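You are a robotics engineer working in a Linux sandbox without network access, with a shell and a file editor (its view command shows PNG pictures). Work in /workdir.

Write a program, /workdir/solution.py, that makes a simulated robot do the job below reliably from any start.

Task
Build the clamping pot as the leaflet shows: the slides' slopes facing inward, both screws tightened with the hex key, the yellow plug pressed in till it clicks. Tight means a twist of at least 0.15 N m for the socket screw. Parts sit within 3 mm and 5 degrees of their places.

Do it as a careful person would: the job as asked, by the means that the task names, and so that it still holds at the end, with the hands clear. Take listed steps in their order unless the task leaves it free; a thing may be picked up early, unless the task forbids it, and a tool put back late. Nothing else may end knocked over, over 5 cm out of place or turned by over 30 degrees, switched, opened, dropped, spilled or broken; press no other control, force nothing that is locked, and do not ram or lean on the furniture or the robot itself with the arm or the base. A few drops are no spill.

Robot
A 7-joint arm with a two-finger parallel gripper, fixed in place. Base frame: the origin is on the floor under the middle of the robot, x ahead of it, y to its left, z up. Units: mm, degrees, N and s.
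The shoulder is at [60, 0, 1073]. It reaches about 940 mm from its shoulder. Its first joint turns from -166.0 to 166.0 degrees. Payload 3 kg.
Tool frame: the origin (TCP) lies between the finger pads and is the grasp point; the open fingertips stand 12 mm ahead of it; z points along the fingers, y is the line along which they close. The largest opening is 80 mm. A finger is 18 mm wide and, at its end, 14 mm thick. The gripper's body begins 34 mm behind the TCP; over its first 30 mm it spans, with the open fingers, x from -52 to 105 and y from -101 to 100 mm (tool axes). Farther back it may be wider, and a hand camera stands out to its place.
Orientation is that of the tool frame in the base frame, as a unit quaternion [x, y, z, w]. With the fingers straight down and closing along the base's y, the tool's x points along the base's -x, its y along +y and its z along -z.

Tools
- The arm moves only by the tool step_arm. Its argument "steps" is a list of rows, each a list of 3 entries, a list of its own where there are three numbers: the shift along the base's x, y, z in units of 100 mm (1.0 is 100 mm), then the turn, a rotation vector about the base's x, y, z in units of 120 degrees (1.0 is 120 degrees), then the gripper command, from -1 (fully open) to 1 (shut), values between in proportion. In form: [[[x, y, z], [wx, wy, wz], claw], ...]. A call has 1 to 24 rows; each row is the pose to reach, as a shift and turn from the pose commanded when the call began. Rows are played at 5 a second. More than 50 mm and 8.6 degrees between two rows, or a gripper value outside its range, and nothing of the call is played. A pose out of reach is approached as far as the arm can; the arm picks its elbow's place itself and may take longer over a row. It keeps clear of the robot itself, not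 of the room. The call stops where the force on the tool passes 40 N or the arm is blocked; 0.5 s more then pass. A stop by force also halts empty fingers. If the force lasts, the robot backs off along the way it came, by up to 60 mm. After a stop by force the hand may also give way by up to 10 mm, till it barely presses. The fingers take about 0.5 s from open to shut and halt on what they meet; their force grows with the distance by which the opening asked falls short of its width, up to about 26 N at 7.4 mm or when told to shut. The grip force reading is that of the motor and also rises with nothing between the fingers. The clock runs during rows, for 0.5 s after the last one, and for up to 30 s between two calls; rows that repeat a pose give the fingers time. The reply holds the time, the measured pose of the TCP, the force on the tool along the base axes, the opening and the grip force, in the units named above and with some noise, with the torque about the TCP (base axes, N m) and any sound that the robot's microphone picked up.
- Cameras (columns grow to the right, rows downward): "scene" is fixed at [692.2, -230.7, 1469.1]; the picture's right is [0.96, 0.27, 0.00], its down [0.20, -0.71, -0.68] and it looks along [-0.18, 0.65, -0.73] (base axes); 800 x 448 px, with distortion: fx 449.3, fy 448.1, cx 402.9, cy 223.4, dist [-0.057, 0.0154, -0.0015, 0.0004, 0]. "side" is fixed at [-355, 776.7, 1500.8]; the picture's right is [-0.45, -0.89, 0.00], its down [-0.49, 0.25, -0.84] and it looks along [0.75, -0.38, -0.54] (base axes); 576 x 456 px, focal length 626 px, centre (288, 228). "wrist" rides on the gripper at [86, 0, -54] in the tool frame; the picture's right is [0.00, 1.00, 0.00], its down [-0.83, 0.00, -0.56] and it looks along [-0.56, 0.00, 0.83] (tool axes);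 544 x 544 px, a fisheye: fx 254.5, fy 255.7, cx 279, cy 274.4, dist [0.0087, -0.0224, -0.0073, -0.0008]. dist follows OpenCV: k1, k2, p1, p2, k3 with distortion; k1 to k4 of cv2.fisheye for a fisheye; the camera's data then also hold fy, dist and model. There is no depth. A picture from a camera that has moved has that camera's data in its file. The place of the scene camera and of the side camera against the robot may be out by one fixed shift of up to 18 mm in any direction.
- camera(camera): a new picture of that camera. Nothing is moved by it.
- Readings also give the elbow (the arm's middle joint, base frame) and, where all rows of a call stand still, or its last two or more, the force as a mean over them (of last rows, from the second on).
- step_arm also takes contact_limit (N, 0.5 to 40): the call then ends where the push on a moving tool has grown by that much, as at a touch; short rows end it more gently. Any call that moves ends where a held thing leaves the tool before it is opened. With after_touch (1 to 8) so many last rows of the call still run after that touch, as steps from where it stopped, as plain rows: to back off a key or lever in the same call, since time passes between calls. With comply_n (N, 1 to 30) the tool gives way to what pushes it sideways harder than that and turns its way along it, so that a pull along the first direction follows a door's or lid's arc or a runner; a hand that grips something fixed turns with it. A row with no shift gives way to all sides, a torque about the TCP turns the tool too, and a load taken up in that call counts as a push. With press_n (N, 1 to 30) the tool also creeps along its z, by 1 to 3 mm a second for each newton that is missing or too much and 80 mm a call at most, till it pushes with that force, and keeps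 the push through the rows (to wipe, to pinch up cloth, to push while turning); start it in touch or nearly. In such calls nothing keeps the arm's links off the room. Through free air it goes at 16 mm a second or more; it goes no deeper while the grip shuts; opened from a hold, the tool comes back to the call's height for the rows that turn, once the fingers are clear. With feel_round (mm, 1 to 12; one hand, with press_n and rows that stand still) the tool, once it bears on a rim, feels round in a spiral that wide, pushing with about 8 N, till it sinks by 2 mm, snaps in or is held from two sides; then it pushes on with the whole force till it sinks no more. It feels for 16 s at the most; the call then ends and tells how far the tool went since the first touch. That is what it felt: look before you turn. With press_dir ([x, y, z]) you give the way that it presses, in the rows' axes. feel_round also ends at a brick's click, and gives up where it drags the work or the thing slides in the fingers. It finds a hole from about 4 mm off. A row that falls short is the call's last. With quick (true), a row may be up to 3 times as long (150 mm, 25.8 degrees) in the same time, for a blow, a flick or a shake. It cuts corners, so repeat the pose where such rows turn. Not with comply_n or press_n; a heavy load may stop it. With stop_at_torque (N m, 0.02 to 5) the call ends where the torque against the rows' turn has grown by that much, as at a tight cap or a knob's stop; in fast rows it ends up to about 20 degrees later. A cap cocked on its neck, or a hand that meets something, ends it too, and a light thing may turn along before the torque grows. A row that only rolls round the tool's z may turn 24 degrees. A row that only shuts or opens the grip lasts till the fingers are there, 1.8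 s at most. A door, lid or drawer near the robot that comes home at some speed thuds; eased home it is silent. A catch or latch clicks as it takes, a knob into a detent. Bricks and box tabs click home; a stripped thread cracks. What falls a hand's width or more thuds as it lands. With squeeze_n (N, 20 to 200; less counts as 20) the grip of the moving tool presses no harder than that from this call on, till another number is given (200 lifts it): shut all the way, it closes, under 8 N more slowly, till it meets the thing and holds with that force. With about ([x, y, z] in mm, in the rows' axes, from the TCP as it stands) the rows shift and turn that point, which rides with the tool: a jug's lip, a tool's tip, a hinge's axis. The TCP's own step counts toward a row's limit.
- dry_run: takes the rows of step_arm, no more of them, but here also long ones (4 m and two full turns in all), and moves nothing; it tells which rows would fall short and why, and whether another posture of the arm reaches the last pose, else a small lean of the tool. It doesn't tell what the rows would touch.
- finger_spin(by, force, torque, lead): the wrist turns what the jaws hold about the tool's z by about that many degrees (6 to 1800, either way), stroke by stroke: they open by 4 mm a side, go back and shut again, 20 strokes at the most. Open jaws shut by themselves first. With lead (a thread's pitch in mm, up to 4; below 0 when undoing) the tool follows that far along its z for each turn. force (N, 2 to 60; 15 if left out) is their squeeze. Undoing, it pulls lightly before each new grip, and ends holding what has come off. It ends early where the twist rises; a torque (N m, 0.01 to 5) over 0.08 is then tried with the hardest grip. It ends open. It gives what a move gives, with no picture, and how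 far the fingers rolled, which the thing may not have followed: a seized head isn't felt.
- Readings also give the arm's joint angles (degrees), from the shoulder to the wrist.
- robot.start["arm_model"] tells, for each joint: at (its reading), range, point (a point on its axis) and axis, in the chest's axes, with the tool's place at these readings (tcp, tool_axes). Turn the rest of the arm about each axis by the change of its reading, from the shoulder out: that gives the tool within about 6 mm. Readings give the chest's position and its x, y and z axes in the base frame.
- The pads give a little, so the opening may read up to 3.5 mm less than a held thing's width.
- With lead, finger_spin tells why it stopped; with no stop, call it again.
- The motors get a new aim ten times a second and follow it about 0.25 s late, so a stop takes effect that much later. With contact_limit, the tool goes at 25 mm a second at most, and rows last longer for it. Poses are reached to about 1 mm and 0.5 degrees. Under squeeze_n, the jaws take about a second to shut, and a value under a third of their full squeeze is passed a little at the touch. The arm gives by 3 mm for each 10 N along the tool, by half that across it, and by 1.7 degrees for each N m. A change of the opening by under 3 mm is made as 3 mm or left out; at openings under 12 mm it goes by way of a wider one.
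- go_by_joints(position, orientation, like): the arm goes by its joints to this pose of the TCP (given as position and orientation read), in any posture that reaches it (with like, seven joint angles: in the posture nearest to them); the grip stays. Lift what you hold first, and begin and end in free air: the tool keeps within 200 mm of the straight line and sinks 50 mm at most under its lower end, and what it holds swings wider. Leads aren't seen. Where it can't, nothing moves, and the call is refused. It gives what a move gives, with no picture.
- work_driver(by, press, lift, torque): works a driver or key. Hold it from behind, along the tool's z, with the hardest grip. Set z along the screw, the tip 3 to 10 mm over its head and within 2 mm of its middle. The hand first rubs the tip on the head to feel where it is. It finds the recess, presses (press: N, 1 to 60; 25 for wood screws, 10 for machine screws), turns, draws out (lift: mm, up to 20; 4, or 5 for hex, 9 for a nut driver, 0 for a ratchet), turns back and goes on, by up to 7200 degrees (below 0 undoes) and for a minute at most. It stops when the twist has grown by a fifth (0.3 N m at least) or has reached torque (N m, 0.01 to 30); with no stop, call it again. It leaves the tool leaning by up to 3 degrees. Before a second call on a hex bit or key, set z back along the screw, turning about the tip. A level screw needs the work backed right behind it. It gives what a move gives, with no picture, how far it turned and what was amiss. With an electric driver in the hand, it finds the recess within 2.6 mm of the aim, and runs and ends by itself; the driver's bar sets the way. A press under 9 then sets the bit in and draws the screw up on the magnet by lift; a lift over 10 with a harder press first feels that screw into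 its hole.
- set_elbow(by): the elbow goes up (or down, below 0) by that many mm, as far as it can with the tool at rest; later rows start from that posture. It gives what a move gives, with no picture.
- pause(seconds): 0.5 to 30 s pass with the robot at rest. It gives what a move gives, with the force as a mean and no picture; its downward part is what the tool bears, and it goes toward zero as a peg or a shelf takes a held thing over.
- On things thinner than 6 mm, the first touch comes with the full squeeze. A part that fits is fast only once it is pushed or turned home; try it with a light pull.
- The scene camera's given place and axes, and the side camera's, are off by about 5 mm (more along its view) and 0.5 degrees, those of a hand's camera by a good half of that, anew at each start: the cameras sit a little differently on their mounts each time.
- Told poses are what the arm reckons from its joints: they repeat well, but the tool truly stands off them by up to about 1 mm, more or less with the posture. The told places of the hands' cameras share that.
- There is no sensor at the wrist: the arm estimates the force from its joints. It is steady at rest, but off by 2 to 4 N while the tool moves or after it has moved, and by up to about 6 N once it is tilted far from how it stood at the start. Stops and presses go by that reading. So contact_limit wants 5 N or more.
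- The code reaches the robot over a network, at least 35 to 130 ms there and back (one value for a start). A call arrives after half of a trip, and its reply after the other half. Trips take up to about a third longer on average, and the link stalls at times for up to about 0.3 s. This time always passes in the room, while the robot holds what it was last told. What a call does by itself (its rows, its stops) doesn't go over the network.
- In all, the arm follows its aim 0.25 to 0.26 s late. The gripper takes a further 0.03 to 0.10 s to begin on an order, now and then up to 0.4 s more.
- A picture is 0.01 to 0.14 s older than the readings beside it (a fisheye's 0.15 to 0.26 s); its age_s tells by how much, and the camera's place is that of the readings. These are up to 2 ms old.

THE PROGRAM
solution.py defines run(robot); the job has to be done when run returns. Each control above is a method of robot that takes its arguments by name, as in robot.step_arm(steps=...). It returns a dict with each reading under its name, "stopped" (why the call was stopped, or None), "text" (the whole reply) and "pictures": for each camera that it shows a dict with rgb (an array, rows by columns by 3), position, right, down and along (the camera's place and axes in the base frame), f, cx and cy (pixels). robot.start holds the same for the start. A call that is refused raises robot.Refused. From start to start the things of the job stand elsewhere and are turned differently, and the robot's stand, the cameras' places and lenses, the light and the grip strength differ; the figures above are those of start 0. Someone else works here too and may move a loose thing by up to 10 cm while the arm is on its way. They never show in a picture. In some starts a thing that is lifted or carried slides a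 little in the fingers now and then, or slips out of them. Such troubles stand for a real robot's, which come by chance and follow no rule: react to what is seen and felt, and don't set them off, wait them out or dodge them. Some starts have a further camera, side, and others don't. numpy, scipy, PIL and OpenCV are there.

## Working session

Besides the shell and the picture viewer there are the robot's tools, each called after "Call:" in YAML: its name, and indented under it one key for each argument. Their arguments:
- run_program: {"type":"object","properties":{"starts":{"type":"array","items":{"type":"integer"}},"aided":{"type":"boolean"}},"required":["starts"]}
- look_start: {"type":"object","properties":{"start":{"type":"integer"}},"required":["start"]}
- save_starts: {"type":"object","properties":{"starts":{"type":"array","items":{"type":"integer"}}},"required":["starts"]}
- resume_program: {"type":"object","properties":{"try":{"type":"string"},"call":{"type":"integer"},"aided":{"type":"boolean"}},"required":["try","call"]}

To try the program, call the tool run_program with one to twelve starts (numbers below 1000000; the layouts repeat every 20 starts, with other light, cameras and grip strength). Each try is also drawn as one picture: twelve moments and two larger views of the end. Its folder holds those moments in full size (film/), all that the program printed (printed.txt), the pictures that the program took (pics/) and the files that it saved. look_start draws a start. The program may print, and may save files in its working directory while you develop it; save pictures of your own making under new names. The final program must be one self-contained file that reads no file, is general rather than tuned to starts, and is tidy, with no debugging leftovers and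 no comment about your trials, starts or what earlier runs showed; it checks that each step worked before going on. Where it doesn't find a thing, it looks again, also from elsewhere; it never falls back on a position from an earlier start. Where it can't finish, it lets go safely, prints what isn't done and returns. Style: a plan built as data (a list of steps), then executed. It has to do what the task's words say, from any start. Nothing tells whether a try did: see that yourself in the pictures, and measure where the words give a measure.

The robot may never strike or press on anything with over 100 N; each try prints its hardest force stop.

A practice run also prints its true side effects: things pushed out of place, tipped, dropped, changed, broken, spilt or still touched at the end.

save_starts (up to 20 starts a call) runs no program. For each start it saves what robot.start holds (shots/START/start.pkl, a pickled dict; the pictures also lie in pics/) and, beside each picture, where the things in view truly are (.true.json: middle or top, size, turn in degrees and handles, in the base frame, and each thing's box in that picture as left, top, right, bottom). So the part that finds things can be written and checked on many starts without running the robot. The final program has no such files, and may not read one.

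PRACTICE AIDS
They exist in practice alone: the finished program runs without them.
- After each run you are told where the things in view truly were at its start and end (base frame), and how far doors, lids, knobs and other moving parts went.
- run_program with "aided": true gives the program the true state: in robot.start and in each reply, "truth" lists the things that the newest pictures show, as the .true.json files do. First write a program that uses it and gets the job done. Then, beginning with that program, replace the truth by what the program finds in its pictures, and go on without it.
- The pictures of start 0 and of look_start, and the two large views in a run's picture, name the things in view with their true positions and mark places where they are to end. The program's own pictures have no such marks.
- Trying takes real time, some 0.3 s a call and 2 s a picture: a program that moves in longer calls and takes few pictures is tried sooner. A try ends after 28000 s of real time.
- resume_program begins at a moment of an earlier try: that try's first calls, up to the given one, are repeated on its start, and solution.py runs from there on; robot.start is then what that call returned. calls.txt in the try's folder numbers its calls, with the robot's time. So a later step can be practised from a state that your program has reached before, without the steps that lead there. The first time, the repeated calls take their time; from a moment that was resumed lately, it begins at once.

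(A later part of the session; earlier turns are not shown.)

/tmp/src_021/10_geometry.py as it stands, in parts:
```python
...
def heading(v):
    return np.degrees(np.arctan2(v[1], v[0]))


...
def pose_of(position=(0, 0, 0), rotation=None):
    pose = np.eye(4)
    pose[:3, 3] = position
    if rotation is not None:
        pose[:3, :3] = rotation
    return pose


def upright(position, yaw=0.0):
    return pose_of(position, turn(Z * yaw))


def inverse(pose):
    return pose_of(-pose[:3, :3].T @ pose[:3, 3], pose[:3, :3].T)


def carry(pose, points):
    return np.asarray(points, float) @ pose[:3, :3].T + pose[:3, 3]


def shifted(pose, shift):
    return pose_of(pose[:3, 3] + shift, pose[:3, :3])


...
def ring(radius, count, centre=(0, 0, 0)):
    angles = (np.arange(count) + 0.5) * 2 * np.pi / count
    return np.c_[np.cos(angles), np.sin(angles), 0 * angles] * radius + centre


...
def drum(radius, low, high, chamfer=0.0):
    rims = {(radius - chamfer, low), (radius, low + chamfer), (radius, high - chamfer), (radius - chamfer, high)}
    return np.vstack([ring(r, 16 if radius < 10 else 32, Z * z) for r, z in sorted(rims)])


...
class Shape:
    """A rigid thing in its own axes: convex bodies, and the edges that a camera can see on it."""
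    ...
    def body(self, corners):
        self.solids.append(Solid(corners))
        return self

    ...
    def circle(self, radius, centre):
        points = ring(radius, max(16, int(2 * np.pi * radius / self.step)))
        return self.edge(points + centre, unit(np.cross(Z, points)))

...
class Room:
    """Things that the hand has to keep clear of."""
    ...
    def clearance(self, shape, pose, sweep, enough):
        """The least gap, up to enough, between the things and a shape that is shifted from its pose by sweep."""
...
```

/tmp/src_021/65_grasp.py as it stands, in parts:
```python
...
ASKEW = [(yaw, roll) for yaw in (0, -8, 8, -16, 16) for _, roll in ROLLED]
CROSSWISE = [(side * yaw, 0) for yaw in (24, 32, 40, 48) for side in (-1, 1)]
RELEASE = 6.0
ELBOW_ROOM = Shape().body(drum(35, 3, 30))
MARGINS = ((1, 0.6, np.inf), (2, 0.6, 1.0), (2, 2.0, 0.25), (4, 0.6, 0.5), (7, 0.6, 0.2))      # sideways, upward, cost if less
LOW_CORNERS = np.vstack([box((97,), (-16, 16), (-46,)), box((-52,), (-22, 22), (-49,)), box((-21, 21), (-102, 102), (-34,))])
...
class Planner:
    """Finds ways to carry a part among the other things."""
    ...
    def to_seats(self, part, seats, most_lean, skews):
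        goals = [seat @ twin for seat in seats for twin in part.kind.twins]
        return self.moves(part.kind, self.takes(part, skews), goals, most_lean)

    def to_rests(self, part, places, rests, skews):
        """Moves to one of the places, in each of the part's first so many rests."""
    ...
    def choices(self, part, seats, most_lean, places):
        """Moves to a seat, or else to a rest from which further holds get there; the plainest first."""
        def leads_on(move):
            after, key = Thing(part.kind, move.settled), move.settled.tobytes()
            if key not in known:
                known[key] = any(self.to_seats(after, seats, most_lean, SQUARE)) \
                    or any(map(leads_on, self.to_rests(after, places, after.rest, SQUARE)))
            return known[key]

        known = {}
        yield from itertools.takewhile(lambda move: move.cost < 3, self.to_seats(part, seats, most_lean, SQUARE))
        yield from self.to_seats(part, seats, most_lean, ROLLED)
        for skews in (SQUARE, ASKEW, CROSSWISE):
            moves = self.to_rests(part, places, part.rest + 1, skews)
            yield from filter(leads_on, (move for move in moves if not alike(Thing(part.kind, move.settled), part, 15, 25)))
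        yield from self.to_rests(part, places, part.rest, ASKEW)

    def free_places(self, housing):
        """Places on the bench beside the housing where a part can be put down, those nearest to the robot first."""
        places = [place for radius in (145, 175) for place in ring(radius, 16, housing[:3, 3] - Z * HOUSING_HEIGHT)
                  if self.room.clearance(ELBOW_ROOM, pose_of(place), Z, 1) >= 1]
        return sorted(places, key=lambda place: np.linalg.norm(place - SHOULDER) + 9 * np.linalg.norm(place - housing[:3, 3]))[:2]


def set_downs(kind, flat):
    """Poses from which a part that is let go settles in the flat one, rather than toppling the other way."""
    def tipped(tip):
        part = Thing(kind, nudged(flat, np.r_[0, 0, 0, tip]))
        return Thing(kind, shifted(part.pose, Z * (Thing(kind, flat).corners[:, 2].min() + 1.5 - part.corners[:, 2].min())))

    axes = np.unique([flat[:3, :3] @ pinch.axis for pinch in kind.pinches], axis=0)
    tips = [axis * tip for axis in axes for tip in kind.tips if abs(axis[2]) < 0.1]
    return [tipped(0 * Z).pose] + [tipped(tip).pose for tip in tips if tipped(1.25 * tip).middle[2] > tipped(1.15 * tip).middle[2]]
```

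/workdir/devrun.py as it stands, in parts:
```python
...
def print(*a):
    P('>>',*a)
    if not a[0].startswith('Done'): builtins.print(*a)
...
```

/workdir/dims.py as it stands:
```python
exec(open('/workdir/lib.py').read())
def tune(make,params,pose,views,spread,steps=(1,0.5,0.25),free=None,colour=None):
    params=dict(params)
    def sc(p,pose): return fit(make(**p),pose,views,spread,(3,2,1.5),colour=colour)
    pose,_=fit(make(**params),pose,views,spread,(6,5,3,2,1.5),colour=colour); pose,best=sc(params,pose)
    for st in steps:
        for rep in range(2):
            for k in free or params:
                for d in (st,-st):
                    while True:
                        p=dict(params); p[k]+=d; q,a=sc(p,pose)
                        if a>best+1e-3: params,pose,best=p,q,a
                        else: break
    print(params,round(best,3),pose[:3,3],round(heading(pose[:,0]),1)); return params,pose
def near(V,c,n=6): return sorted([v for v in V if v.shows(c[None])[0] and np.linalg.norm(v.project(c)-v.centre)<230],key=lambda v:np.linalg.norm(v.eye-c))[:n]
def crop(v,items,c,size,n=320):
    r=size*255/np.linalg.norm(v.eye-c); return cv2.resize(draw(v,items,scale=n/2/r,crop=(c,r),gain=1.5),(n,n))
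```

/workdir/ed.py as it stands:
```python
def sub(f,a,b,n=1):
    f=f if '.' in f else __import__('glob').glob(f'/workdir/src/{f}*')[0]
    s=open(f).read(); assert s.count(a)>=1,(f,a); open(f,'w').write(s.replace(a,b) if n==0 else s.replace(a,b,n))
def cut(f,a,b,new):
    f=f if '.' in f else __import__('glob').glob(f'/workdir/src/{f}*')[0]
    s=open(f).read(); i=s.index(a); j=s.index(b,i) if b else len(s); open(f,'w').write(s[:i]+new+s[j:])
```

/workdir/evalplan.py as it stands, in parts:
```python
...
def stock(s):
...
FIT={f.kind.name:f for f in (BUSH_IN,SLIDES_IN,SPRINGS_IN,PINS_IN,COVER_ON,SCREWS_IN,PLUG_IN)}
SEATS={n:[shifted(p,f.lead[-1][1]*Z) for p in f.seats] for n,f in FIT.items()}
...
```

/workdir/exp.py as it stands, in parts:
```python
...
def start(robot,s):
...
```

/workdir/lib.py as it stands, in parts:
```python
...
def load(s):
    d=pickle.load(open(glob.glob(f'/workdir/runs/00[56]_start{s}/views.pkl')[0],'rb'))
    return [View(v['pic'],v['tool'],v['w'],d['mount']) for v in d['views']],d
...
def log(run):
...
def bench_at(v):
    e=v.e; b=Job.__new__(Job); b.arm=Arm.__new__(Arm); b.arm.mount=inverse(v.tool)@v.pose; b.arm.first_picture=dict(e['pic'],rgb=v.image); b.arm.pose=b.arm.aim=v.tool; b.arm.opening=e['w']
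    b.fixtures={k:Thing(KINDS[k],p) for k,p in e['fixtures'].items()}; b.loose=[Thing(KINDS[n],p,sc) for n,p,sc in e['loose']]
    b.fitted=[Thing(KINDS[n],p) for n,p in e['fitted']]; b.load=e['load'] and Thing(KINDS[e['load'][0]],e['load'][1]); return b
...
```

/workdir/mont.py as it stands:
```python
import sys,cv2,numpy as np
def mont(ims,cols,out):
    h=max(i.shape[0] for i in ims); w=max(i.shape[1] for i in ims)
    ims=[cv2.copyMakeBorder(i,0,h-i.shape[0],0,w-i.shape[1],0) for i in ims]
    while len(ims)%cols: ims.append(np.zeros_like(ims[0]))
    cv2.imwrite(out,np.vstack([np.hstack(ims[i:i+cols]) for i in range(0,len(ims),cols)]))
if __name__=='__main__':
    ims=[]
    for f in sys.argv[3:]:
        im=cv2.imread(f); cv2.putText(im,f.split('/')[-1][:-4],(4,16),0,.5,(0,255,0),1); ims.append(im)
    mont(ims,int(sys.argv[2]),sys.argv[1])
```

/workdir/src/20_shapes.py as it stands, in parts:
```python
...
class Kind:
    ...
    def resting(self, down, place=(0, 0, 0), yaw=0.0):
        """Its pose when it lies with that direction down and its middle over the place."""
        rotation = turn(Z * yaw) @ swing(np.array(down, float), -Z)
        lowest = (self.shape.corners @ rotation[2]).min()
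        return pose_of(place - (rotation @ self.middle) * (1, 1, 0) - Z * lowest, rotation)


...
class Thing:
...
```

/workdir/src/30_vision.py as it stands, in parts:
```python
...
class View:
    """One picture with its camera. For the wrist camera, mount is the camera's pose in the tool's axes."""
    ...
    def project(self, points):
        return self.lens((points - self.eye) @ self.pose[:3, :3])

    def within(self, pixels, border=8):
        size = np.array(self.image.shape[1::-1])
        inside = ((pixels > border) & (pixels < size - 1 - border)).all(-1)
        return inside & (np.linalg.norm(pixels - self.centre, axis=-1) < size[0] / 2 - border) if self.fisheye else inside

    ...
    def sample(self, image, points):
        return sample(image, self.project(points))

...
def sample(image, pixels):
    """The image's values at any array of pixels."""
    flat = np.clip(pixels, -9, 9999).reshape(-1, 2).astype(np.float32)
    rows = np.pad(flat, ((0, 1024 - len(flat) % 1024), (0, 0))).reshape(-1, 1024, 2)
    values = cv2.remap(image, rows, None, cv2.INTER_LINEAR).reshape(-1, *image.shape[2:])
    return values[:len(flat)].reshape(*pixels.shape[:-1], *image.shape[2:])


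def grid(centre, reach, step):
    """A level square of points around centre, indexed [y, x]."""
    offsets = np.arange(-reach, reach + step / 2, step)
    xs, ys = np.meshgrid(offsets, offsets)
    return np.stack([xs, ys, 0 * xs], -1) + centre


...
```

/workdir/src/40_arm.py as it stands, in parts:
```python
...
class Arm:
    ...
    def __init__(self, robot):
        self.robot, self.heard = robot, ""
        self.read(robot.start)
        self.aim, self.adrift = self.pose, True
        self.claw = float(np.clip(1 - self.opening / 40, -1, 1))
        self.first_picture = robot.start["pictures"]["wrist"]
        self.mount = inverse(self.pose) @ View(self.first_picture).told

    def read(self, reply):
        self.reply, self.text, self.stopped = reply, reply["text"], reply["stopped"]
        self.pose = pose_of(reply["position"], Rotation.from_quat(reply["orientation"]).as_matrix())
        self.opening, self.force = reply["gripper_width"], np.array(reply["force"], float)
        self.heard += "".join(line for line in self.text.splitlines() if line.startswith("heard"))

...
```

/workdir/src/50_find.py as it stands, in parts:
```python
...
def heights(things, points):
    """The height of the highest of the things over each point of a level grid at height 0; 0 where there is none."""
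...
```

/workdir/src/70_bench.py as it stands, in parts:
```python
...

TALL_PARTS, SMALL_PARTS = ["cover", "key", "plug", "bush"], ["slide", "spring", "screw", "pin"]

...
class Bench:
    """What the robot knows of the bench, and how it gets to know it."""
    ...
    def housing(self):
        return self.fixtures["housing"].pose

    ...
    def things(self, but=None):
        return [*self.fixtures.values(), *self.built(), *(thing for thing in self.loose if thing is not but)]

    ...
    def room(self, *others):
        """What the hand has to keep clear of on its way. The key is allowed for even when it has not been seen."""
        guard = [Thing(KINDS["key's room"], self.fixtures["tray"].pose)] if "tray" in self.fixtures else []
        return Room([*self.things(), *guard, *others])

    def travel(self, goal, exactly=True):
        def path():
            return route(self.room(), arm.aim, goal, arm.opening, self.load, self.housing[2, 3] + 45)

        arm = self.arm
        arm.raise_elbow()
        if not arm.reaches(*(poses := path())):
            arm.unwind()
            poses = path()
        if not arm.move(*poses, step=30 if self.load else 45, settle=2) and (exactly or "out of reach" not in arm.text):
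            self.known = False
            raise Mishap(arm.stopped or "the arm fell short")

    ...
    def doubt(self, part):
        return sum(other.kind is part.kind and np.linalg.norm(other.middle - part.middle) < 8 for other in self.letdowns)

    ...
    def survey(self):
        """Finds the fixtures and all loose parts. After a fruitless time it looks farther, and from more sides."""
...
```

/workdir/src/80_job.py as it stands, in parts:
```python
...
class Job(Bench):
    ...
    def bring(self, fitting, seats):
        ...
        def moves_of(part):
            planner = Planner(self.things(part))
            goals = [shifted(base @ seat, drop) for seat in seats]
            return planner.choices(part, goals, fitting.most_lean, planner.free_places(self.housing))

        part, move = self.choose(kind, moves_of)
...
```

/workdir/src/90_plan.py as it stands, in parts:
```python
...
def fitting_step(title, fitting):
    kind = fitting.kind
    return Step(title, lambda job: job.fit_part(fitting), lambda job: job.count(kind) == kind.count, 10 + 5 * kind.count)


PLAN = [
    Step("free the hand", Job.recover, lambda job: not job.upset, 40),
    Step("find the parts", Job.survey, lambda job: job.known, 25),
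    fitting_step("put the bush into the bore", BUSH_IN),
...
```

View /workdir/pics/a.png

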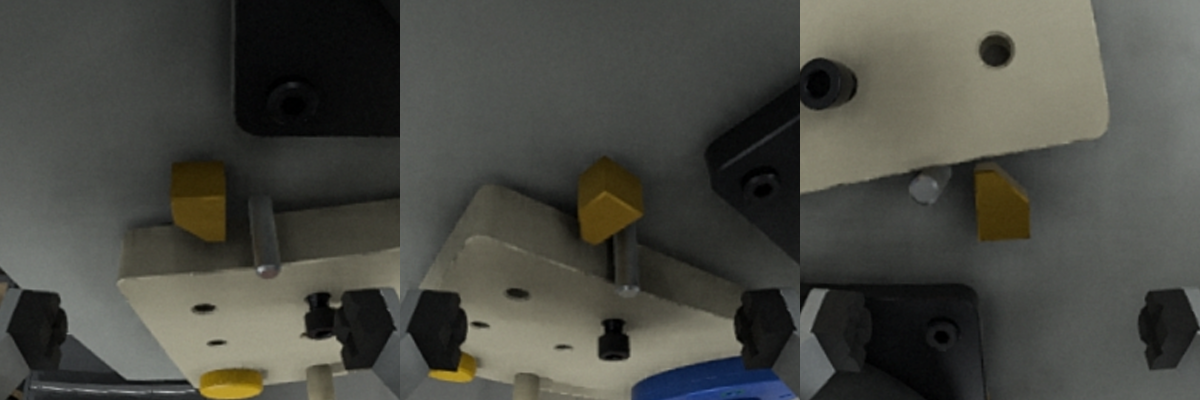

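```bash
cd /workdir; cat evalplan.py; cat > t1.py <<'E'
exec(open('lib.py').read())
V=log('027_start109')
b=bench_at(V[177]); k=KINDS['slide']
pl=Planner(b.things()); H=b.housing
seats=[shifted(H@s,0.7*Z) for s in SLIDES_IN.seats]
for r in (145,175,205):
  for place in ring(r,16,H[:3,3]-Z*HOUSING_HEIGHT):
    if pl.room.clearance(ELBOW_ROOM,pose_of(place),Z,1)<1: continue
    out=[]
    for down in (X,Y):
        cs=[]
        for yaw in range(0,360,45):
            part=Thing(k,k.resting(down,place,yaw))
            m=next(pl.to_rests(part,[place],1,SQUARE),None); cs.append(round(m.cost,1) if m else '-')
        out.append(cs)
    print(r,place[:2].round(),round(np.linalg.norm((place-SHOULDER)[:2])),*out)
E
time python3 t1.py
```

```text
exec(open('/workdir/dims.py').read())
import os
from multiprocessing import Pool
cv2.setNumThreads(1)
def stock(s):
    f=f'/workdir/cache/stock{s}.pkl'
    if not os.path.exists(f):
        V,F=survey(s); sup=list(F.values()); others=[]
        for n in ['cover','key','plug','bush','slide','spring','screw']:
            found=detect(KINDS[n],V,F['housing'].pose[:3,3],400,sup,others)
            T=true(s,n)
            others+=[t for t in found if not T or n=='key' or min(np.linalg.norm(np.array(u['centre'])-t.middle) for u in T)<8][:KINDS[n].count]
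        for t in true(s,'pin'): others.append(Thing(KINDS['pin'],upright(np.array(t['centre'])-15*Z,heading(F['tray'].pose[:,0]))))
        pickle.dump(({k:t.pose for k,t in F.items()},[(t.kind.name,t.pose) for t in others]),open(f,'wb'))
    F,L=pickle.load(open(f,'rb'))
    return {k:Thing(KINDS[k],p) for k,p in F.items()},[Thing(KINDS[n],p) for n,p in L]
FIT={f.kind.name:f for f in (BUSH_IN,SLIDES_IN,SPRINGS_IN,PINS_IN,COVER_ON,SCREWS_IN,PLUG_IN)}
SEATS={n:[shifted(p,f.lead[-1][1]*Z) for p in f.seats] for n,f in FIT.items()}
def desc(m):
    a,b=m.tool,m.goal@inverse(m.held)
    t=lambda p:np.degrees(np.arcsin(p[2,0]))
    return f"{t(a):.0f}/{t(b):.0f}"+('w%d'%m.width if m.width in(22,33) else '')+('s%.0f'%((m.opening-m.width)%6*4) if (m.opening-m.width)%6>.1 else '')+('n' if m.opening-m.width<8 else '')+('A' if len(m.way)>1 else '')
def one(s):
    F,L=stock(s); H=F['housing'].pose; fitted=[]; out=[]; t0=time.time()
    for n,seats in SEATS.items():
        k=KINDS[n]; free=[H@p for p in seats]; o=[]
        for part in sorted([t for t in L if t.kind is k],key=lambda t:-t.rest if n!='screw' else t.pose[2,2]):
            L.remove(part); P=Planner([*F.values(),*fitted,*L]); txt=''
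            places=P.free_places(H)
            for hop in range(5):
                m=next(P.choices(part,free,FIT[n].most_lean,places),None)
                if not m: txt+='FAIL'+str(part.rest)+str(carry(inverse(H),part.middle).round()); break
                if m.settled is None:
                    txt+=desc(m); g=min(free,key=lambda g:np.linalg.norm(carry(g,k.middle)-carry(m.goal,k.middle))); free=[x for x in free if x is not g]; fitted.append(Thing(k,g)); break
                new=Thing(k,m.settled); txt+=f'r{part.rest}>{new.rest}:'+desc(m)+' '; part=new
            else: txt+='LOOP'
            o.append(txt)
        o=[x for x in o if x.replace('-','').replace('1/','0/')!='0/0']
        if any(x!='0/0' and x!='-0/0' and x!='0/-0' and x!='-0/-0' for x in o): out.append(n[:3]+' '+', '.join(o))
    return f'{s} {time.time()-t0:.0f}s '+' | '.join(out).replace('-0','0')
if __name__=='__main__':
  os.makedirs('/workdir/cache',exist_ok=True)
  S=[int(x) for x in sys.argv[1].split(',')] if sys.argv[1]!='all' else range(20)
  with Pool(2) as p:
    for l in p.imap(one,S): print(l,flush=True)
145 [567. 434.] 667 ['-', '-', '-', '-', '-', '-', '-', '-'] ['-', '-', '-', '-', '-', '-', '-', '-']
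145 [545. 486.] 687 ['-', '-', '-', '-', '-', '-', '-', '-'] ['-', '-', '-', '-', '-', '-', '-', '-']
145 [505. 526.] 689 ['-', '-', '-', '-', '-', '-', '-', '-'] ['-', '-', '-', '-', '-', '-', '-', '-']
145 [283. 377.] 438 [np.float64(3.8), np.float64(3.8), np.float64(6.9), np.float64(3.3), np.float64(3.2), np.float64(3.9), np.float64(3.9), np.float64(3.4)] ['-', np.float64(3.5), np.float64(3.4), np.float64(4.1), np.float64(4.0), np.float64(4.1), np.float64(4.4), np.float64(4.4)]
145 [304. 325.] 406 ['-', '-', '-', '-', '-', '-', '-', '-'] ['-', '-', '-', '-', '-', '-', '-', '-']
145 [344. 285.] 402 ['-', '-', '-', '-', '-', '-', '-', '-'] ['-', '-', '-', '-', '-', '-', '-', '-']
175 [459. 577.] 702 ['-', '-', '-', '-', np.float64(4.3), np.float64(3.8), '-', '-'] ['-', '-', '-', '-', '-', '-', '-', '-']
175 [253. 371.] 419 [np.float64(3.2), np.float64(3.0), np.float64(3.3), np.float64(3.1), np.float64(3.9), '-', '-', np.float64(3.9)] [np.float64(3.4), np.float64(3.2), np.float64(4.1), '-', '-', np.float64(4.2), np.float64(3.3), np.float64(3.2)]
175 [279. 308.] 378 [np.float64(3.0), np.float64(3.0), '-', np.float64(3.0), '-', '-', '-', np.float64(5.2)] ['-', np.float64(3.1), '-', '-', '-', np.float64(5.6), np.float64(3.2), np.float64(3.1)]
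175 [328. 260.] 373 [np.float64(3.1), np.float64(3.2), np.float64(3.1), np.float64(3.9), '-', '-', '-', np.float64(3.7)] [np.float64(4.7), np.float64(4.9), '-', '-', '-', np.float64(4.8), np.float64(3.6), np.float64(5.1)]
205 [224. 445.] 475 [np.float64(2.7), np.float64(2.6), np.float64(2.5), np.float64(2.6), np.float64(2.6), np.float64(2.9), np.float64(3.0), np.float64(2.5)] [np.float64(2.8), np.float64(2.8), np.float64(2.9), np.float64(3.2), np.float64(3.3), np.float64(2.8), np.float64(2.9), np.float64(2.9)]
205 [224. 365.] 400 [np.float64(2.9), np.float64(2.9), np.float64(2.9), np.float64(2.9), '-', '-', '-', np.float64(4.7)] [np.float64(3.1), np.float64(3.1), '-', '-', '-', np.float64(4.9), np.float64(3.2), np.float64(3.1)]
205 [254. 292.] 350 [np.float64(2.8), np.float64(2.8), np.float64(2.8), np.float64(3.7), '-', '-', '-', '-'] [np.float64(3.0), np.float64(3.8), '-', '-', '-', '-', np.float64(3.1), np.float64(3.0)]
205 [311. 235.] 344 [np.float64(3.7), np.float64(3.6), np.float64(3.6), np.float64(5.8), '-', '-', '-', np.float64(5.6)] [np.float64(3.7), '-', '-', '-', '-', '-', np.float64(3.8), np.float64(3.8)]
205 [385. 204.] 384 [np.float64(4.3), np.float64(4.3), '-', np.float64(4.9), '-', '-', '-', '-'] ['-', np.float64(4.8), '-', '-', '-', '-', np.float64(5.1), np.float64(5.6)]
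real	1m0.067s
user	0m58.932s
sys	0m0.259s
```

```bash
cd /workdir; cat > t1.py <<'E'
exec(open('evalplan.py').read().split("if __name__")[0])
POST=Shape().body(drum(1,22,60))
def one(s):
    F,L=stock(s); H=F['housing'].pose; out=[]
    L=[t for t in L if t.kind.name not in('slide','bush')]
    pl=Planner([*F.values(),*L]); k=KINDS['slide']
    for r in (150,185):
      for place in ring(r,16,H[:3,3]-Z*HOUSING_HEIGHT):
        if pl.room.clearance(ELBOW_ROOM,pose_of(place),Z,1)<1: continue
        d=np.linalg.norm((place-SHOULDER)[:2])
        if d>np.linalg.norm((H[:3,3]-SHOULDER)[:2])+40: continue
        n=sum(any(pl.to_rests(Thing(k,k.resting(Y,place,yaw)),[place],1,SQUARE)) for yaw in range(0,360,90))
        n2=[sum(any(pl.to_seats(Thing(KINDS[nm],KINDS[nm].resting(KINDS[nm].rests[i][0],place,yaw)),[H@p for p in SEATS[nm]],55,SQUARE)) for yaw in range(0,360,90)) for nm,i in (('screw',0),('pin',1))]
        out.append(f'{r}:d{d:.0f},c{pl.room.clearance(POST,pose_of(place),Z,130):.0f}={n}{n2[0]}{n2[1]}')
    return f'{s} '+' '.join(out)
with Pool(2) as p:
    for l in p.imap(one,range(20)): print(l,flush=True)
E
time python3 t1.py
```

```text
0 150:d587,c22=220 150:d567,c22=332 150:d575,c22=432 185:d558,c22=444 185:d532,c22=442 185:d543,c22=444
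1 150:d515,c22=320 150:d495,c22=332 150:d505,c22=430 185:d487,c21=440 185:d461,c22=440 185:d473,c22=432
2 150:d489,c22=322 150:d469,c22=332 150:d479,c22=330 185:d461,c22=444 185:d435,c22=432 185:d447,c22=432
3 150:d578,c22=220 150:d548,c22=332 150:d545,c22=432 150:d570,c22=412 185:d554,c21=440 185:d515,c22=442 185:d510,c22=444
4 150:d607,c22=312 150:d558,c22=322 150:d527,c22=330 150:d525,c21=420 150:d550,c21=320 185:d596,c22=444 185:d533,c22=444 185:d494,c21=440 185:d490,c21=440 185:d524,c21=440
5 150:d530,c21=330 150:d518,c21=430 150:d535,c21=410 185:d498,c21=430 185:d483,c21=440 185:d506,c21=420
6 150:d444,c22=312 150:d420,c22=010 150:d427,c22=220 150:d462,c22=000 185:d417,c22=422 185:d386,c22=222 185:d395,c22=222 185:d441,c22=432
7 150:d567,c22=322 150:d533,c22=332 150:d525,c22=320 185:d545,c22=444 185:d501,c22=440 185:d490,c22=440
8 150:d599,c22=222 150:d569,c22=332 150:d566,c22=322 150:d591,c22=412 185:d575,c23=442 185:d536,c22=442 185:d532,c22=434
9 150:d435,c22=312 150:d402,c22=010 150:d398,c22=010 150:d424,c22=000 185:d413,c22=334 185:d370,c22=222 185:d364,c22=222
10 150:d553,c22=322 150:d531,c22=330 150:d538,c21=430 150:d571,c21=310 185:d525,c22=442 185:d496,c22=440 185:d505,c21=440
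11 150:d461,c21=310 150:d427,c21=120 150:d421,c22=010 185:d439,c21=430 185:d395,c21=220 185:d386,c21=220
12 150:d484,c22=322 150:d461,c22=332 150:d468,c22=330 150:d503,c22=320 185:d456,c22=444 185:d427,c22=422 185:d436,c22=432
13 150:d454,c22=312 150:d415,c22=122 150:d403,c22=010 150:d421,c21=000 185:d436,c22=434 185:d385,c22=222 185:d368,c21=220
14 150:d487,c22=320 150:d472,c21=330 150:d486,c21=310 150:d526,c21=210 185:d457,c22=440 185:d437,c21=430 185:d456,c21=430 185:d507,c21=430
15 150:d559,c22=322 150:d523,c22=332 150:d513,c22=432 185:d605,c22=442 185:d538,c22=444 185:d492,c22=442 185:d478,c22=444
16 150:d572,c22=320 150:d550,c21=330 150:d557,c21=430 150:d590,c21=310 185:d544,c22=440 185:d516,c21=440 185:d525,c21=440
17 150:d530,c22=222 150:d508,c22=332 150:d515,c22=432 150:d549,c22=220 185:d502,c22=442 185:d474,c22=440 185:d483,c22=442
18 150:d577,c21=320 150:d550,c21=330 150:d551,c21=430 150:d580,c21=410 185:d551,c21=440 185:d516,c21=440 185:d517,c21=440
19 150:d471,c22=322 150:d444,c22=332 150:d445,c22=330 150:d475,c22=220 185:d446,c22=434 185:d410,c22=222 185:d411,c22=222 185:d451,c22=330
real	5m21.784s
user	10m24.692s
sys	0m0.756s
```

```bash
cd /workdir; cat > t1.py <<'E'
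exec(open('evalplan.py').read().split("if __name__")[0])
import os
ims=[]
for s in range(20):
    F,L=stock(s); H=F['housing'].pose; Lf=F['leaflet'].pose
    fs=glob.glob(f'shots/{s}/start.pkl') or glob.glob(f'shots/{s+20}/start.pkl'); d=pickle.load(open(fs[0],'rb'))
    V,_=survey(s); V=V+[View(d['pictures']['scene'])]
    B=upright(np.r_[H[:2,3],740],heading(Lf[:,0]))
    xs,ys=np.meshgrid(np.arange(-330,330,2.2),np.arange(120,-400,-2.2)); P=carry(B,np.dstack([xs,ys,0*xs]))
    tot=np.zeros((*xs.shape,3)); W=np.zeros(xs.shape)+1e-9
    for v in V:
        r=P-v.eye; w=v.within(v.project(P))*((r@v.pose[:3,2])>0)*(v.eye[2]-740)**4/np.linalg.norm(r,axis=2)**6
        tot+=v.sample(v.image,P)*w[...,None]; W+=w
    im=np.clip(tot/W[...,None]*1.3,0,255).astype(np.uint8)[...,::-1].copy()
    cv2.circle(im,(150,int(120/2.2)),int(185/2.2),(0,0,255),1)
    front=lambda n:carry(inverse(B),F[n].corners)[:,1].min()
    cv2.putText(im,f'{s} t{front("tray"):.0f} m{front("mat"):.0f} l{carry(inverse(B),Lf[:3,3])[1]:.0f}',(3,228),0,.5,(0,255,255),1)
    ims.append(im)
cv2.imwrite('pics/a.png',np.vstack([np.hstack(ims[i:i+5]) for i in range(0,20,5)]))
E
time python3 t1.py
```

```text
real	0m5.928s
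user	0m5.497s
sys	0m0.329s
```

View /workdir/pics/a.png

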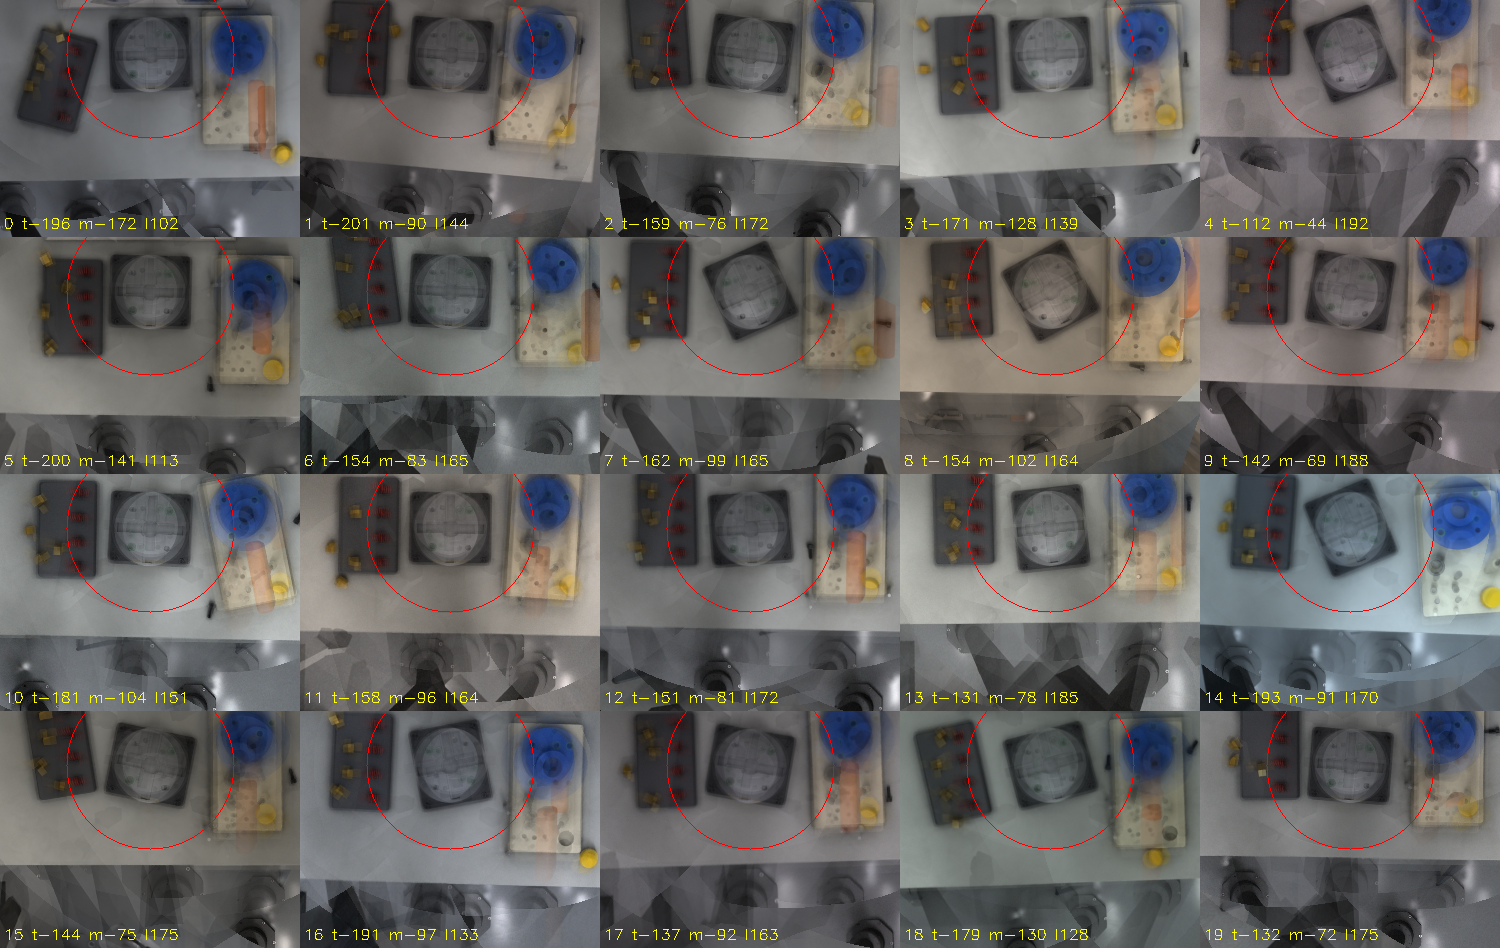

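```bash
cd /workdir; python3 - <<'E'
from ed import *
cut('65','    def free_places','def set_downs','\n')
sub('65','''        yield from self.to_rests(part, places, part.rest, ASKEW)
''','''        yield from self.to_rests(part, places, part.rest, ASKEW)
        if all(np.linalg.norm(part.middle - place) > 50 for place in places):
            for skews in (ASKEW, CROSSWISE):
                yield from self.to_rests(part, places, len(part.kind.rests), skews)
''')
sub('65','ELBOW_ROOM = Shape().body(drum(35, 3, 30))\n','')
sub('70','''TALL_PARTS, SMALL''','''ELBOW_ROOM = Shape().body(drum(35, 3, 30))
TALL_PARTS, SMALL''')
sub('70','''    def travel(self''','''    def free_places(self, but):
        """Open places where a part can be put down, no nearer to the bench's front than the tray; the handiest first."""
        tray, room = self.fixtures["tray"], Room(self.things(but))
        back, centre = inverse(self.fixtures.get("leaflet", tray).pose), self.housing[:3, 3] - Z * HOUSING_HEIGHT
        front = carry(back, tray.corners)[:, 1].min() - 15
        places = [place for radius in (150, 190) for place in ring(radius, 20, centre)
                  if carry(back, place)[1] > front and room.clearance(ELBOW_ROOM, pose_of(place), Z, 1) >= 1]
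        return sorted(places, key=lambda place: abs(np.linalg.norm(place - SHOULDER) - 600) - 3 * np.linalg.norm(place - centre))

    def travel(self''')
sub('80','''            planner = Planner(self.things(part))
            goals = [shifted(base @ seat, drop) for seat in seats]
            return planner.choices(part, goals, fitting.most_lean, planner.free_places(self.housing))
''','''            goals, places = [shifted(base @ seat, drop) for seat in seats], self.free_places(part)[:2 + self.doubt(part)]
            return Planner(self.things(part)).choices(part, goals, fitting.most_lean, places)
''')
sub('evalplan.py','places=P.free_places(H)','places=places_of(F,fitted+L)[:2]')
sub('evalplan.py','def desc','''def places_of(F,L):
    b=Bench.__new__(Bench); b.fixtures=F; b.fitted=[]; b.loose=L; return b.free_places(None)
def desc''')
E
tail -22 src/65_grasp.py | head -14; time python3 evalplan.py all
```

```text
        known = {}
        yield from itertools.takewhile(lambda move: move.cost < 3, self.to_seats(part, seats, most_lean, SQUARE))
        yield from self.to_seats(part, seats, most_lean, ROLLED)
        for skews in (SQUARE, ASKEW, CROSSWISE):
            moves = self.to_rests(part, places, part.rest + 1, skews)
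            yield from filter(leads_on, (move for move in moves if not alike(Thing(part.kind, move.settled), part, 15, 25)))
        yield from self.to_rests(part, places, part.rest, ASKEW)
        if all(np.linalg.norm(part.middle - place) > 50 for place in places):
            for skews in (ASKEW, CROSSWISE):
                yield from self.to_rests(part, places, len(part.kind.rests), skews)


def set_downs(kind, flat):
0 27s scr r0>0:0/0w33 42/-40, -10/-10
1 44s sli r3>0:-10/50w22 0/0, r2>0:31/-30w22 0/0 | spr r0>0:0/0 0/0 | scr r0>0:-3/-2n -32/50, r0>0:-5/-5w33 32/-50 | plu 41/40
2 33s sli r2>2:-10/5w22 r2>0:30/-30w22 0/0 | spr r0>0:0/0 0/0 | scr -10/-10 | plu 31/30
3 48s sli r5>4:-14/30s7 r4>1:-20/40 r1>0:-20/40 0/0, r4>1:-19/40 r1>0:-20/40 0/0 | scr r0>0:1/2 42/-40, r0>0:0/0w33n 52/-30 | plu 30/30s7
4 24s sli -10/-10s14 | spr r0>0:-20/-5 0/0 | pin -20/-20 | cov -10/-10 | scr -10/-10 | plu 30/30
5 29s sli 10/10 | scr 35/-50, r0>0:5/0 -32/50 | plu 30/30s7
6 48s spr r0>0:0/0 0/0 | pin -10/-10 | scr r0>0:6/5w33s17 32/-50 | plu 41/40
7 24s sli r3>0:-10/50w22 0/0, r2>0:-31/30w22 0/0 | scr 43/-40 | plu 30/30
8 54s bus -2/0 | sli r3>0:-20/40w22n 0/0 | spr r0>0:-15/0 0/0 | cov -10/-10 | scr r0>0:0/0w33s11 32/-50, -10/-10 | plu 30/30
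9 21s scr 44/-40 | plu 40/40
10 45s sli r1>0:30/-30 0/0 | scr r0>0:5/2s8 32/-50, r0>0:-6/0 32/-50 | plu 41/40
11 27s sli r3>0:39/-20w22 0/0, r2>0:39/-20w22 0/0 | pin 10/10 | scr -10/-10 | plu 40/40
12 52s sli r5>4:-15/30 r4>1:-20/40 r1>0:-20/40 0/0 | scr r0>0:0/0w33s11 32/-50, -10/-10A | plu 40/40
13 37s sli r2>2:-10/5w22n r2>1:-30/30 r1>0:30/-30 0/0 | pin -10/-10 | scr r0>0:0/0w33 32/-50 | plu 40/40
14 28s sli r3>0:30/-30w22n 0/0, r3>0:41/-20w22 0/0 | scr -10/-10 | plu 40/40
15 29s sli 0/0s14 | spr r0>0:-20/-5 0/0 | scr r0>0:-10/5w33nA 42/-40 | plu 30/30
16 21s sli -10/-10 | spr r0>0:-5/-5 0/0 | scr -10/-10
17 48s sli r1>0:31/-30 0/0, 0/0n | scr r0>0:-20/-5w33s7 32/-50 | plu 40/40
18 58s sli -10/-10 | spr r0>0:-10/5 0/0 | pin -10/-10 | scr r0>0:0/0w33s11 32/-50, r0>0:-2/-2s17 -32/50
19 41s sli r3>3:0/0 r3>0:30/-30w22 0/0, r2>2:1/0 r2>0:30/-30w22 0/0, 10/10 | spr r0>0:0/0 0/0 | scr r0>0:4/2 32/-50 | plu 30/30
real	6m16.442s
user	12m1.368s
sys	0m0.881s
```

```bash
cd /workdir; cat > evaldrop.py <<'E'
exec(open('evalplan.py').read().split("if __name__")[0])
ORDER=list(SEATS)
def case(i):
    rng=np.random.default_rng(i); s=i%20; F,L=stock(s); H=F['housing'].pose
    n=rng.choice(['slide','slide','slide','spring','spring','pin','pin','screw','screw','bush','plug']); k=KINDS[n]; fitted=[]
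    for m in ORDER[:ORDER.index(n)]:
        L=[t for t in L if t.kind.name!=m]; fitted+=[Thing(KINDS[m],H@p) for p in FIT[m].seats]
    own=[t for t in L if t.kind is k]
    if not own: return None
    src=own[rng.integers(len(own))]; L.remove(src)
    if n=='plug': L=[t for t in L if t.kind.name!='key']+[Thing(KINDS['key'],F['tray'].pose@KEY_BACK.seats[0])]
    allt=[*F.values(),*fitted,*L]; sup=[t for t in allt if t.kind.name in('bench','housing','tray','mat','cover')]; R=Room(allt)
    for _ in range(200):
        p=src.middle+(H[:3,3]-src.middle)*rng.uniform(0,1)+rng.normal(0,25,3); p[2]=0
        hs=heights(sup,grid(p,5,5)); 
        if np.ptp(hs)>1: continue
        p[2]=hs.max(); r=rng.integers(len(k.rests))
        if n in('pin','screw') and rng.random()<.9: r=1 if n=='pin' else 0
        pose=k.resting(k.rests[r][0],p,rng.uniform(0,360))
        if R.clearance(k.shape,shifted(pose,0.6*Z),Z,1)>0.2: break
    else: return None
    return s,n,F,fitted,L,Thing(k,pose)
def one(i):
    c=case(i)
    if not c: return f'{i} skip'
    s,n,F,fitted,L,part=c; H=F['housing'].pose; k=part.kind; t0=time.time(); where=carry(inverse(H),part.middle).round(); r=part.rest
    P=Planner([*F.values(),*fitted,*L]); places=places_of(F,fitted+L)[:2]; txt=''; free=[H@p for p in SEATS[n]]
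    m=next(P.choices(part,free,FIT[n].most_lean,places),None)
    txt='FAIL' if not m else ('seat ' if m.settled is None else f'>{Thing(k,m.settled).rest} ')+desc(m)+' c%.0f'%m.cost
    return f'{i} L{s} {n} r{r} {where} {txt} {time.time()-t0:.0f}s'
if __name__=='__main__':
  with Pool(2) as p:
    for l in p.imap(one,eval(sys.argv[1])): print(l,flush=True)
E
nohup nice python3 evaldrop.py "range(240)" > drop1.txt 2>&1 &
sleep 570; wc -l drop1.txt; grep FAIL drop1.txt
```

```text
68 drop1.txt
```

```bash
cd /workdir; python3 - <<'E'
from ed import *
cut('70','    def free_places','    def travel','''    def free_places(self, but):
        """Open places before the housing where a part can be put down, well back from the bench's edge; the handiest first."""
        def depth(points):
            return (points - centre) @ self.fixtures.get("leaflet", tray).pose[:3, 1]

        def cost(place):
            return abs(np.linalg.norm(place - SHOULDER) - 600) - 3 * np.linalg.norm(place - centre) - depth(place)

        tray, room, centre = self.fixtures["tray"], Room(self.things(but)), self.housing[:3, 3] - Z * HOUSING_HEIGHT
        places = [place for radius in (150, 190) for place in ring(radius, 24, centre) if depth(tray.corners).min() < depth(place) < 0]
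        return sorted((place for place in places if room.clearance(ELBOW_ROOM, pose_of(place), Z, 1) >= 1), key=cost)

''')
sub('90','10 + 5 * kind.count','15 + 8 * kind.count')
sub('90','not job.upset, 40','not job.upset, 60')
sub('90','job.known, 25','job.known, 40')
E
cat > t1.py <<'E'
exec(open('evalplan.py').read().split("if __name__")[0])
for s in range(20):
    F,L=stock(s); H=F['housing'].pose; Lf=F['leaflet'].pose
    P=places_of(F,L); print(s,len(P),[(((p-H[:3,3])@Lf[:3,:2]).round().tolist(),round(385+carry(inverse(Lf),p)[1]),round(np.linalg.norm((p-SHOULDER)[:2]))) for p in P[:3]])
E
python3 t1.py; sleep 500; wc -l drop1.txt; grep FAIL drop1.txt
```

```text
0 10 [([-113.0, -153.0], 130, 562), ([-70.0, -177.0], 106, 536), ([-22.0, -189.0], 94, 526)]
1 9 [([-129.0, -140.0], 101, 491), ([-88.0, -168.0], 73, 464), ([8.0, -190.0], 51, 464)]
2 7 [([-157.0, -107.0], 106, 504), ([-123.0, -144.0], 69, 465), ([-97.0, -114.0], 99, 495)]
3 6 [([83.0, -171.0], 75, 518), ([-106.0, -157.0], 89, 560), ([66.0, -135.0], 111, 554)]
4 1 [([-120.0, -90.0], 103, 598)]
5 9 [([71.0, -176.0], 95, 485), ([-75.0, -175.0], 97, 515), ([-27.0, -188.0], 84, 489)]
6 8 [([-150.0, -116.0], 104, 463), ([-115.0, -151.0], 69, 422), ([92.0, -119.0], 101, 470)]
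7 6 [([-118.0, -149.0], 71, 553), ([55.0, -140.0], 81, 531), ([17.0, -149.0], 71, 524)]
8 6 [([-118.0, -149.0], 72, 581), ([55.0, -140.0], 81, 575), ([17.0, -149.0], 72, 564)]
9 4 [([-155.0, -110.0], 86, 465), ([-95.0, -116.0], 81, 443), ([-62.0, -137.0], 60, 416)]
10 8 [([-119.0, -148.0], 86, 529), ([-76.0, -174.0], 60, 502), ([69.0, -177.0], 57, 519)]
11 5 [([-118.0, -149.0], 72, 447), ([-59.0, -138.0], 84, 441), ([55.0, -139.0], 82, 429)]
12 7 [([-118.0, -149.0], 65, 461), ([-93.0, -117.0], 96, 490), ([89.0, -121.0], 93, 510)]
13 3 [([-150.0, -117.0], 83, 492), ([-90.0, -120.0], 80, 463), ([92.0, -118.0], 81, 426)]
14 13 [([110.0, -155.0], 60, 515), ([-122.0, -146.0], 69, 460), ([66.0, -178.0], 37, 475)]
15 5 [([-151.0, -116.0], 94, 592), ([57.0, -139.0], 72, 519), ([-57.0, -139.0], 71, 539)]
16 11 [([-120.0, -148.0], 105, 548), ([-77.0, -174.0], 79, 521), ([-30.0, -188.0], 65, 510)]
17 3 [([-87.0, -122.0], 100, 536), ([62.0, -137.0], 85, 529), ([95.0, -116.0], 106, 557)]
18 9 [([79.0, -173.0], 84, 528), ([-67.0, -178.0], 79, 525), ([-110.0, -155.0], 102, 556)]
19 3 [([-152.0, -113.0], 97, 495), ([90.0, -120.0], 90, 482), ([-93.0, -118.0], 93, 478)]
174 drop1.txt
68 L8 pin r1 [-22. -28.   4.] FAIL 42s
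```

```bash
cd /workdir; python3 - <<'E'
from ed import *
cut('70','    def free_places','    def travel','''    def free_places(self, but):
        """Open places before the housing where a part can be put down, the handiest first.

        The tray's front end tells how far the bench is sure to go.
        """
        def cost(place):
            ahead = (centre - place) @ back
            return abs(np.linalg.norm(place - SHOULDER) - 600) - 3 * np.linalg.norm(place - centre) + max(ahead, 6 * ahead - 5 * front)

        tray, room, centre = self.fixtures["tray"], Room(self.things(but)), self.housing[:3, 3] - Z * HOUSING_HEIGHT
        back = self.fixtures.get("leaflet", tray).pose[:3, 1]
        front = ((centre - tray.corners) @ back).max()
        places = [place for radius in (150, 190) for place in ring(radius, 24, centre) if 0 < (centre - place) @ back < front + 30]
        return sorted((place for place in places if room.clearance(ELBOW_ROOM, pose_of(place), Z, 1) >= 1), key=cost)

''')
E
python3 t1.py | cut -c1-100; sleep 420; wc -l drop1.txt; grep FAIL drop1.txt
```

```text
0 10 [([-113.0, -153.0], 130, 562), ([-70.0, -177.0], 106, 536), ([-22.0, -189.0], 94, 526)]
1 9 [([-129.0, -140.0], 101, 491), ([-88.0, -168.0], 73, 464), ([8.0, -190.0], 51, 464)]
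2 10 [([-157.0, -107.0], 106, 504), ([-123.0, -144.0], 69, 465), ([-97.0, -114.0], 99, 495)]
3 9 [([83.0, -171.0], 75, 518), ([-106.0, -157.0], 89, 560), ([-62.0, -180.0], 66, 526)]
4 5 [([-152.0, -113.0], 79, 583), ([-120.0, -90.0], 103, 598), ([-93.0, -118.0], 75, 565)]
5 9 [([71.0, -176.0], 95, 485), ([-75.0, -175.0], 97, 515), ([-27.0, -188.0], 84, 489)]
6 10 [([-150.0, -116.0], 104, 463), ([-115.0, -151.0], 69, 422), ([92.0, -119.0], 101, 470)]
7 10 [([-118.0, -149.0], 71, 553), ([-76.0, -174.0], 46, 516), ([70.0, -177.0], 43, 494)]
8 8 [([-118.0, -149.0], 72, 581), ([-76.0, -174.0], 46, 547), ([55.0, -140.0], 81, 575)]
9 7 [([-155.0, -110.0], 86, 465), ([-121.0, -147.0], 50, 420), ([-95.0, -116.0], 81, 443)]
10 10 [([-119.0, -148.0], 86, 529), ([-76.0, -174.0], 60, 502), ([69.0, -177.0], 57, 519)]
11 7 [([-118.0, -149.0], 72, 447), ([-59.0, -138.0], 84, 441), ([55.0, -139.0], 82, 429)]
12 9 [([-118.0, -149.0], 65, 461), ([-93.0, -117.0], 96, 490), ([89.0, -121.0], 93, 510)]
13 8 [([-150.0, -117.0], 83, 492), ([-90.0, -120.0], 80, 463), ([92.0, -118.0], 81, 426)]
14 13 [([110.0, -155.0], 60, 515), ([-122.0, -146.0], 69, 460), ([66.0, -178.0], 37, 475)]
15 8 [([-151.0, -116.0], 94, 592), ([-116.0, -151.0], 59, 546), ([57.0, -139.0], 72, 519)]
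16 11 [([-120.0, -148.0], 105, 548), ([-77.0, -174.0], 79, 521), ([-30.0, -188.0], 65, 510)]
17 7 [([-111.0, -154.0], 67, 506), ([-87.0, -122.0], 100, 536), ([62.0, -137.0], 85, 529)]
18 11 [([79.0, -173.0], 84, 528), ([-67.0, -178.0], 79, 525), ([-110.0, -155.0], 102, 556)]
19 8 [([-152.0, -113.0], 97, 495), ([90.0, -120.0], 90, 482), ([-93.0, -118.0], 93, 478)]
217 drop1.txt
68 L8 pin r1 [-22. -28.   4.] FAIL 42s
205 L5 pin r1 [127.  57. -41.] FAIL 37s
```

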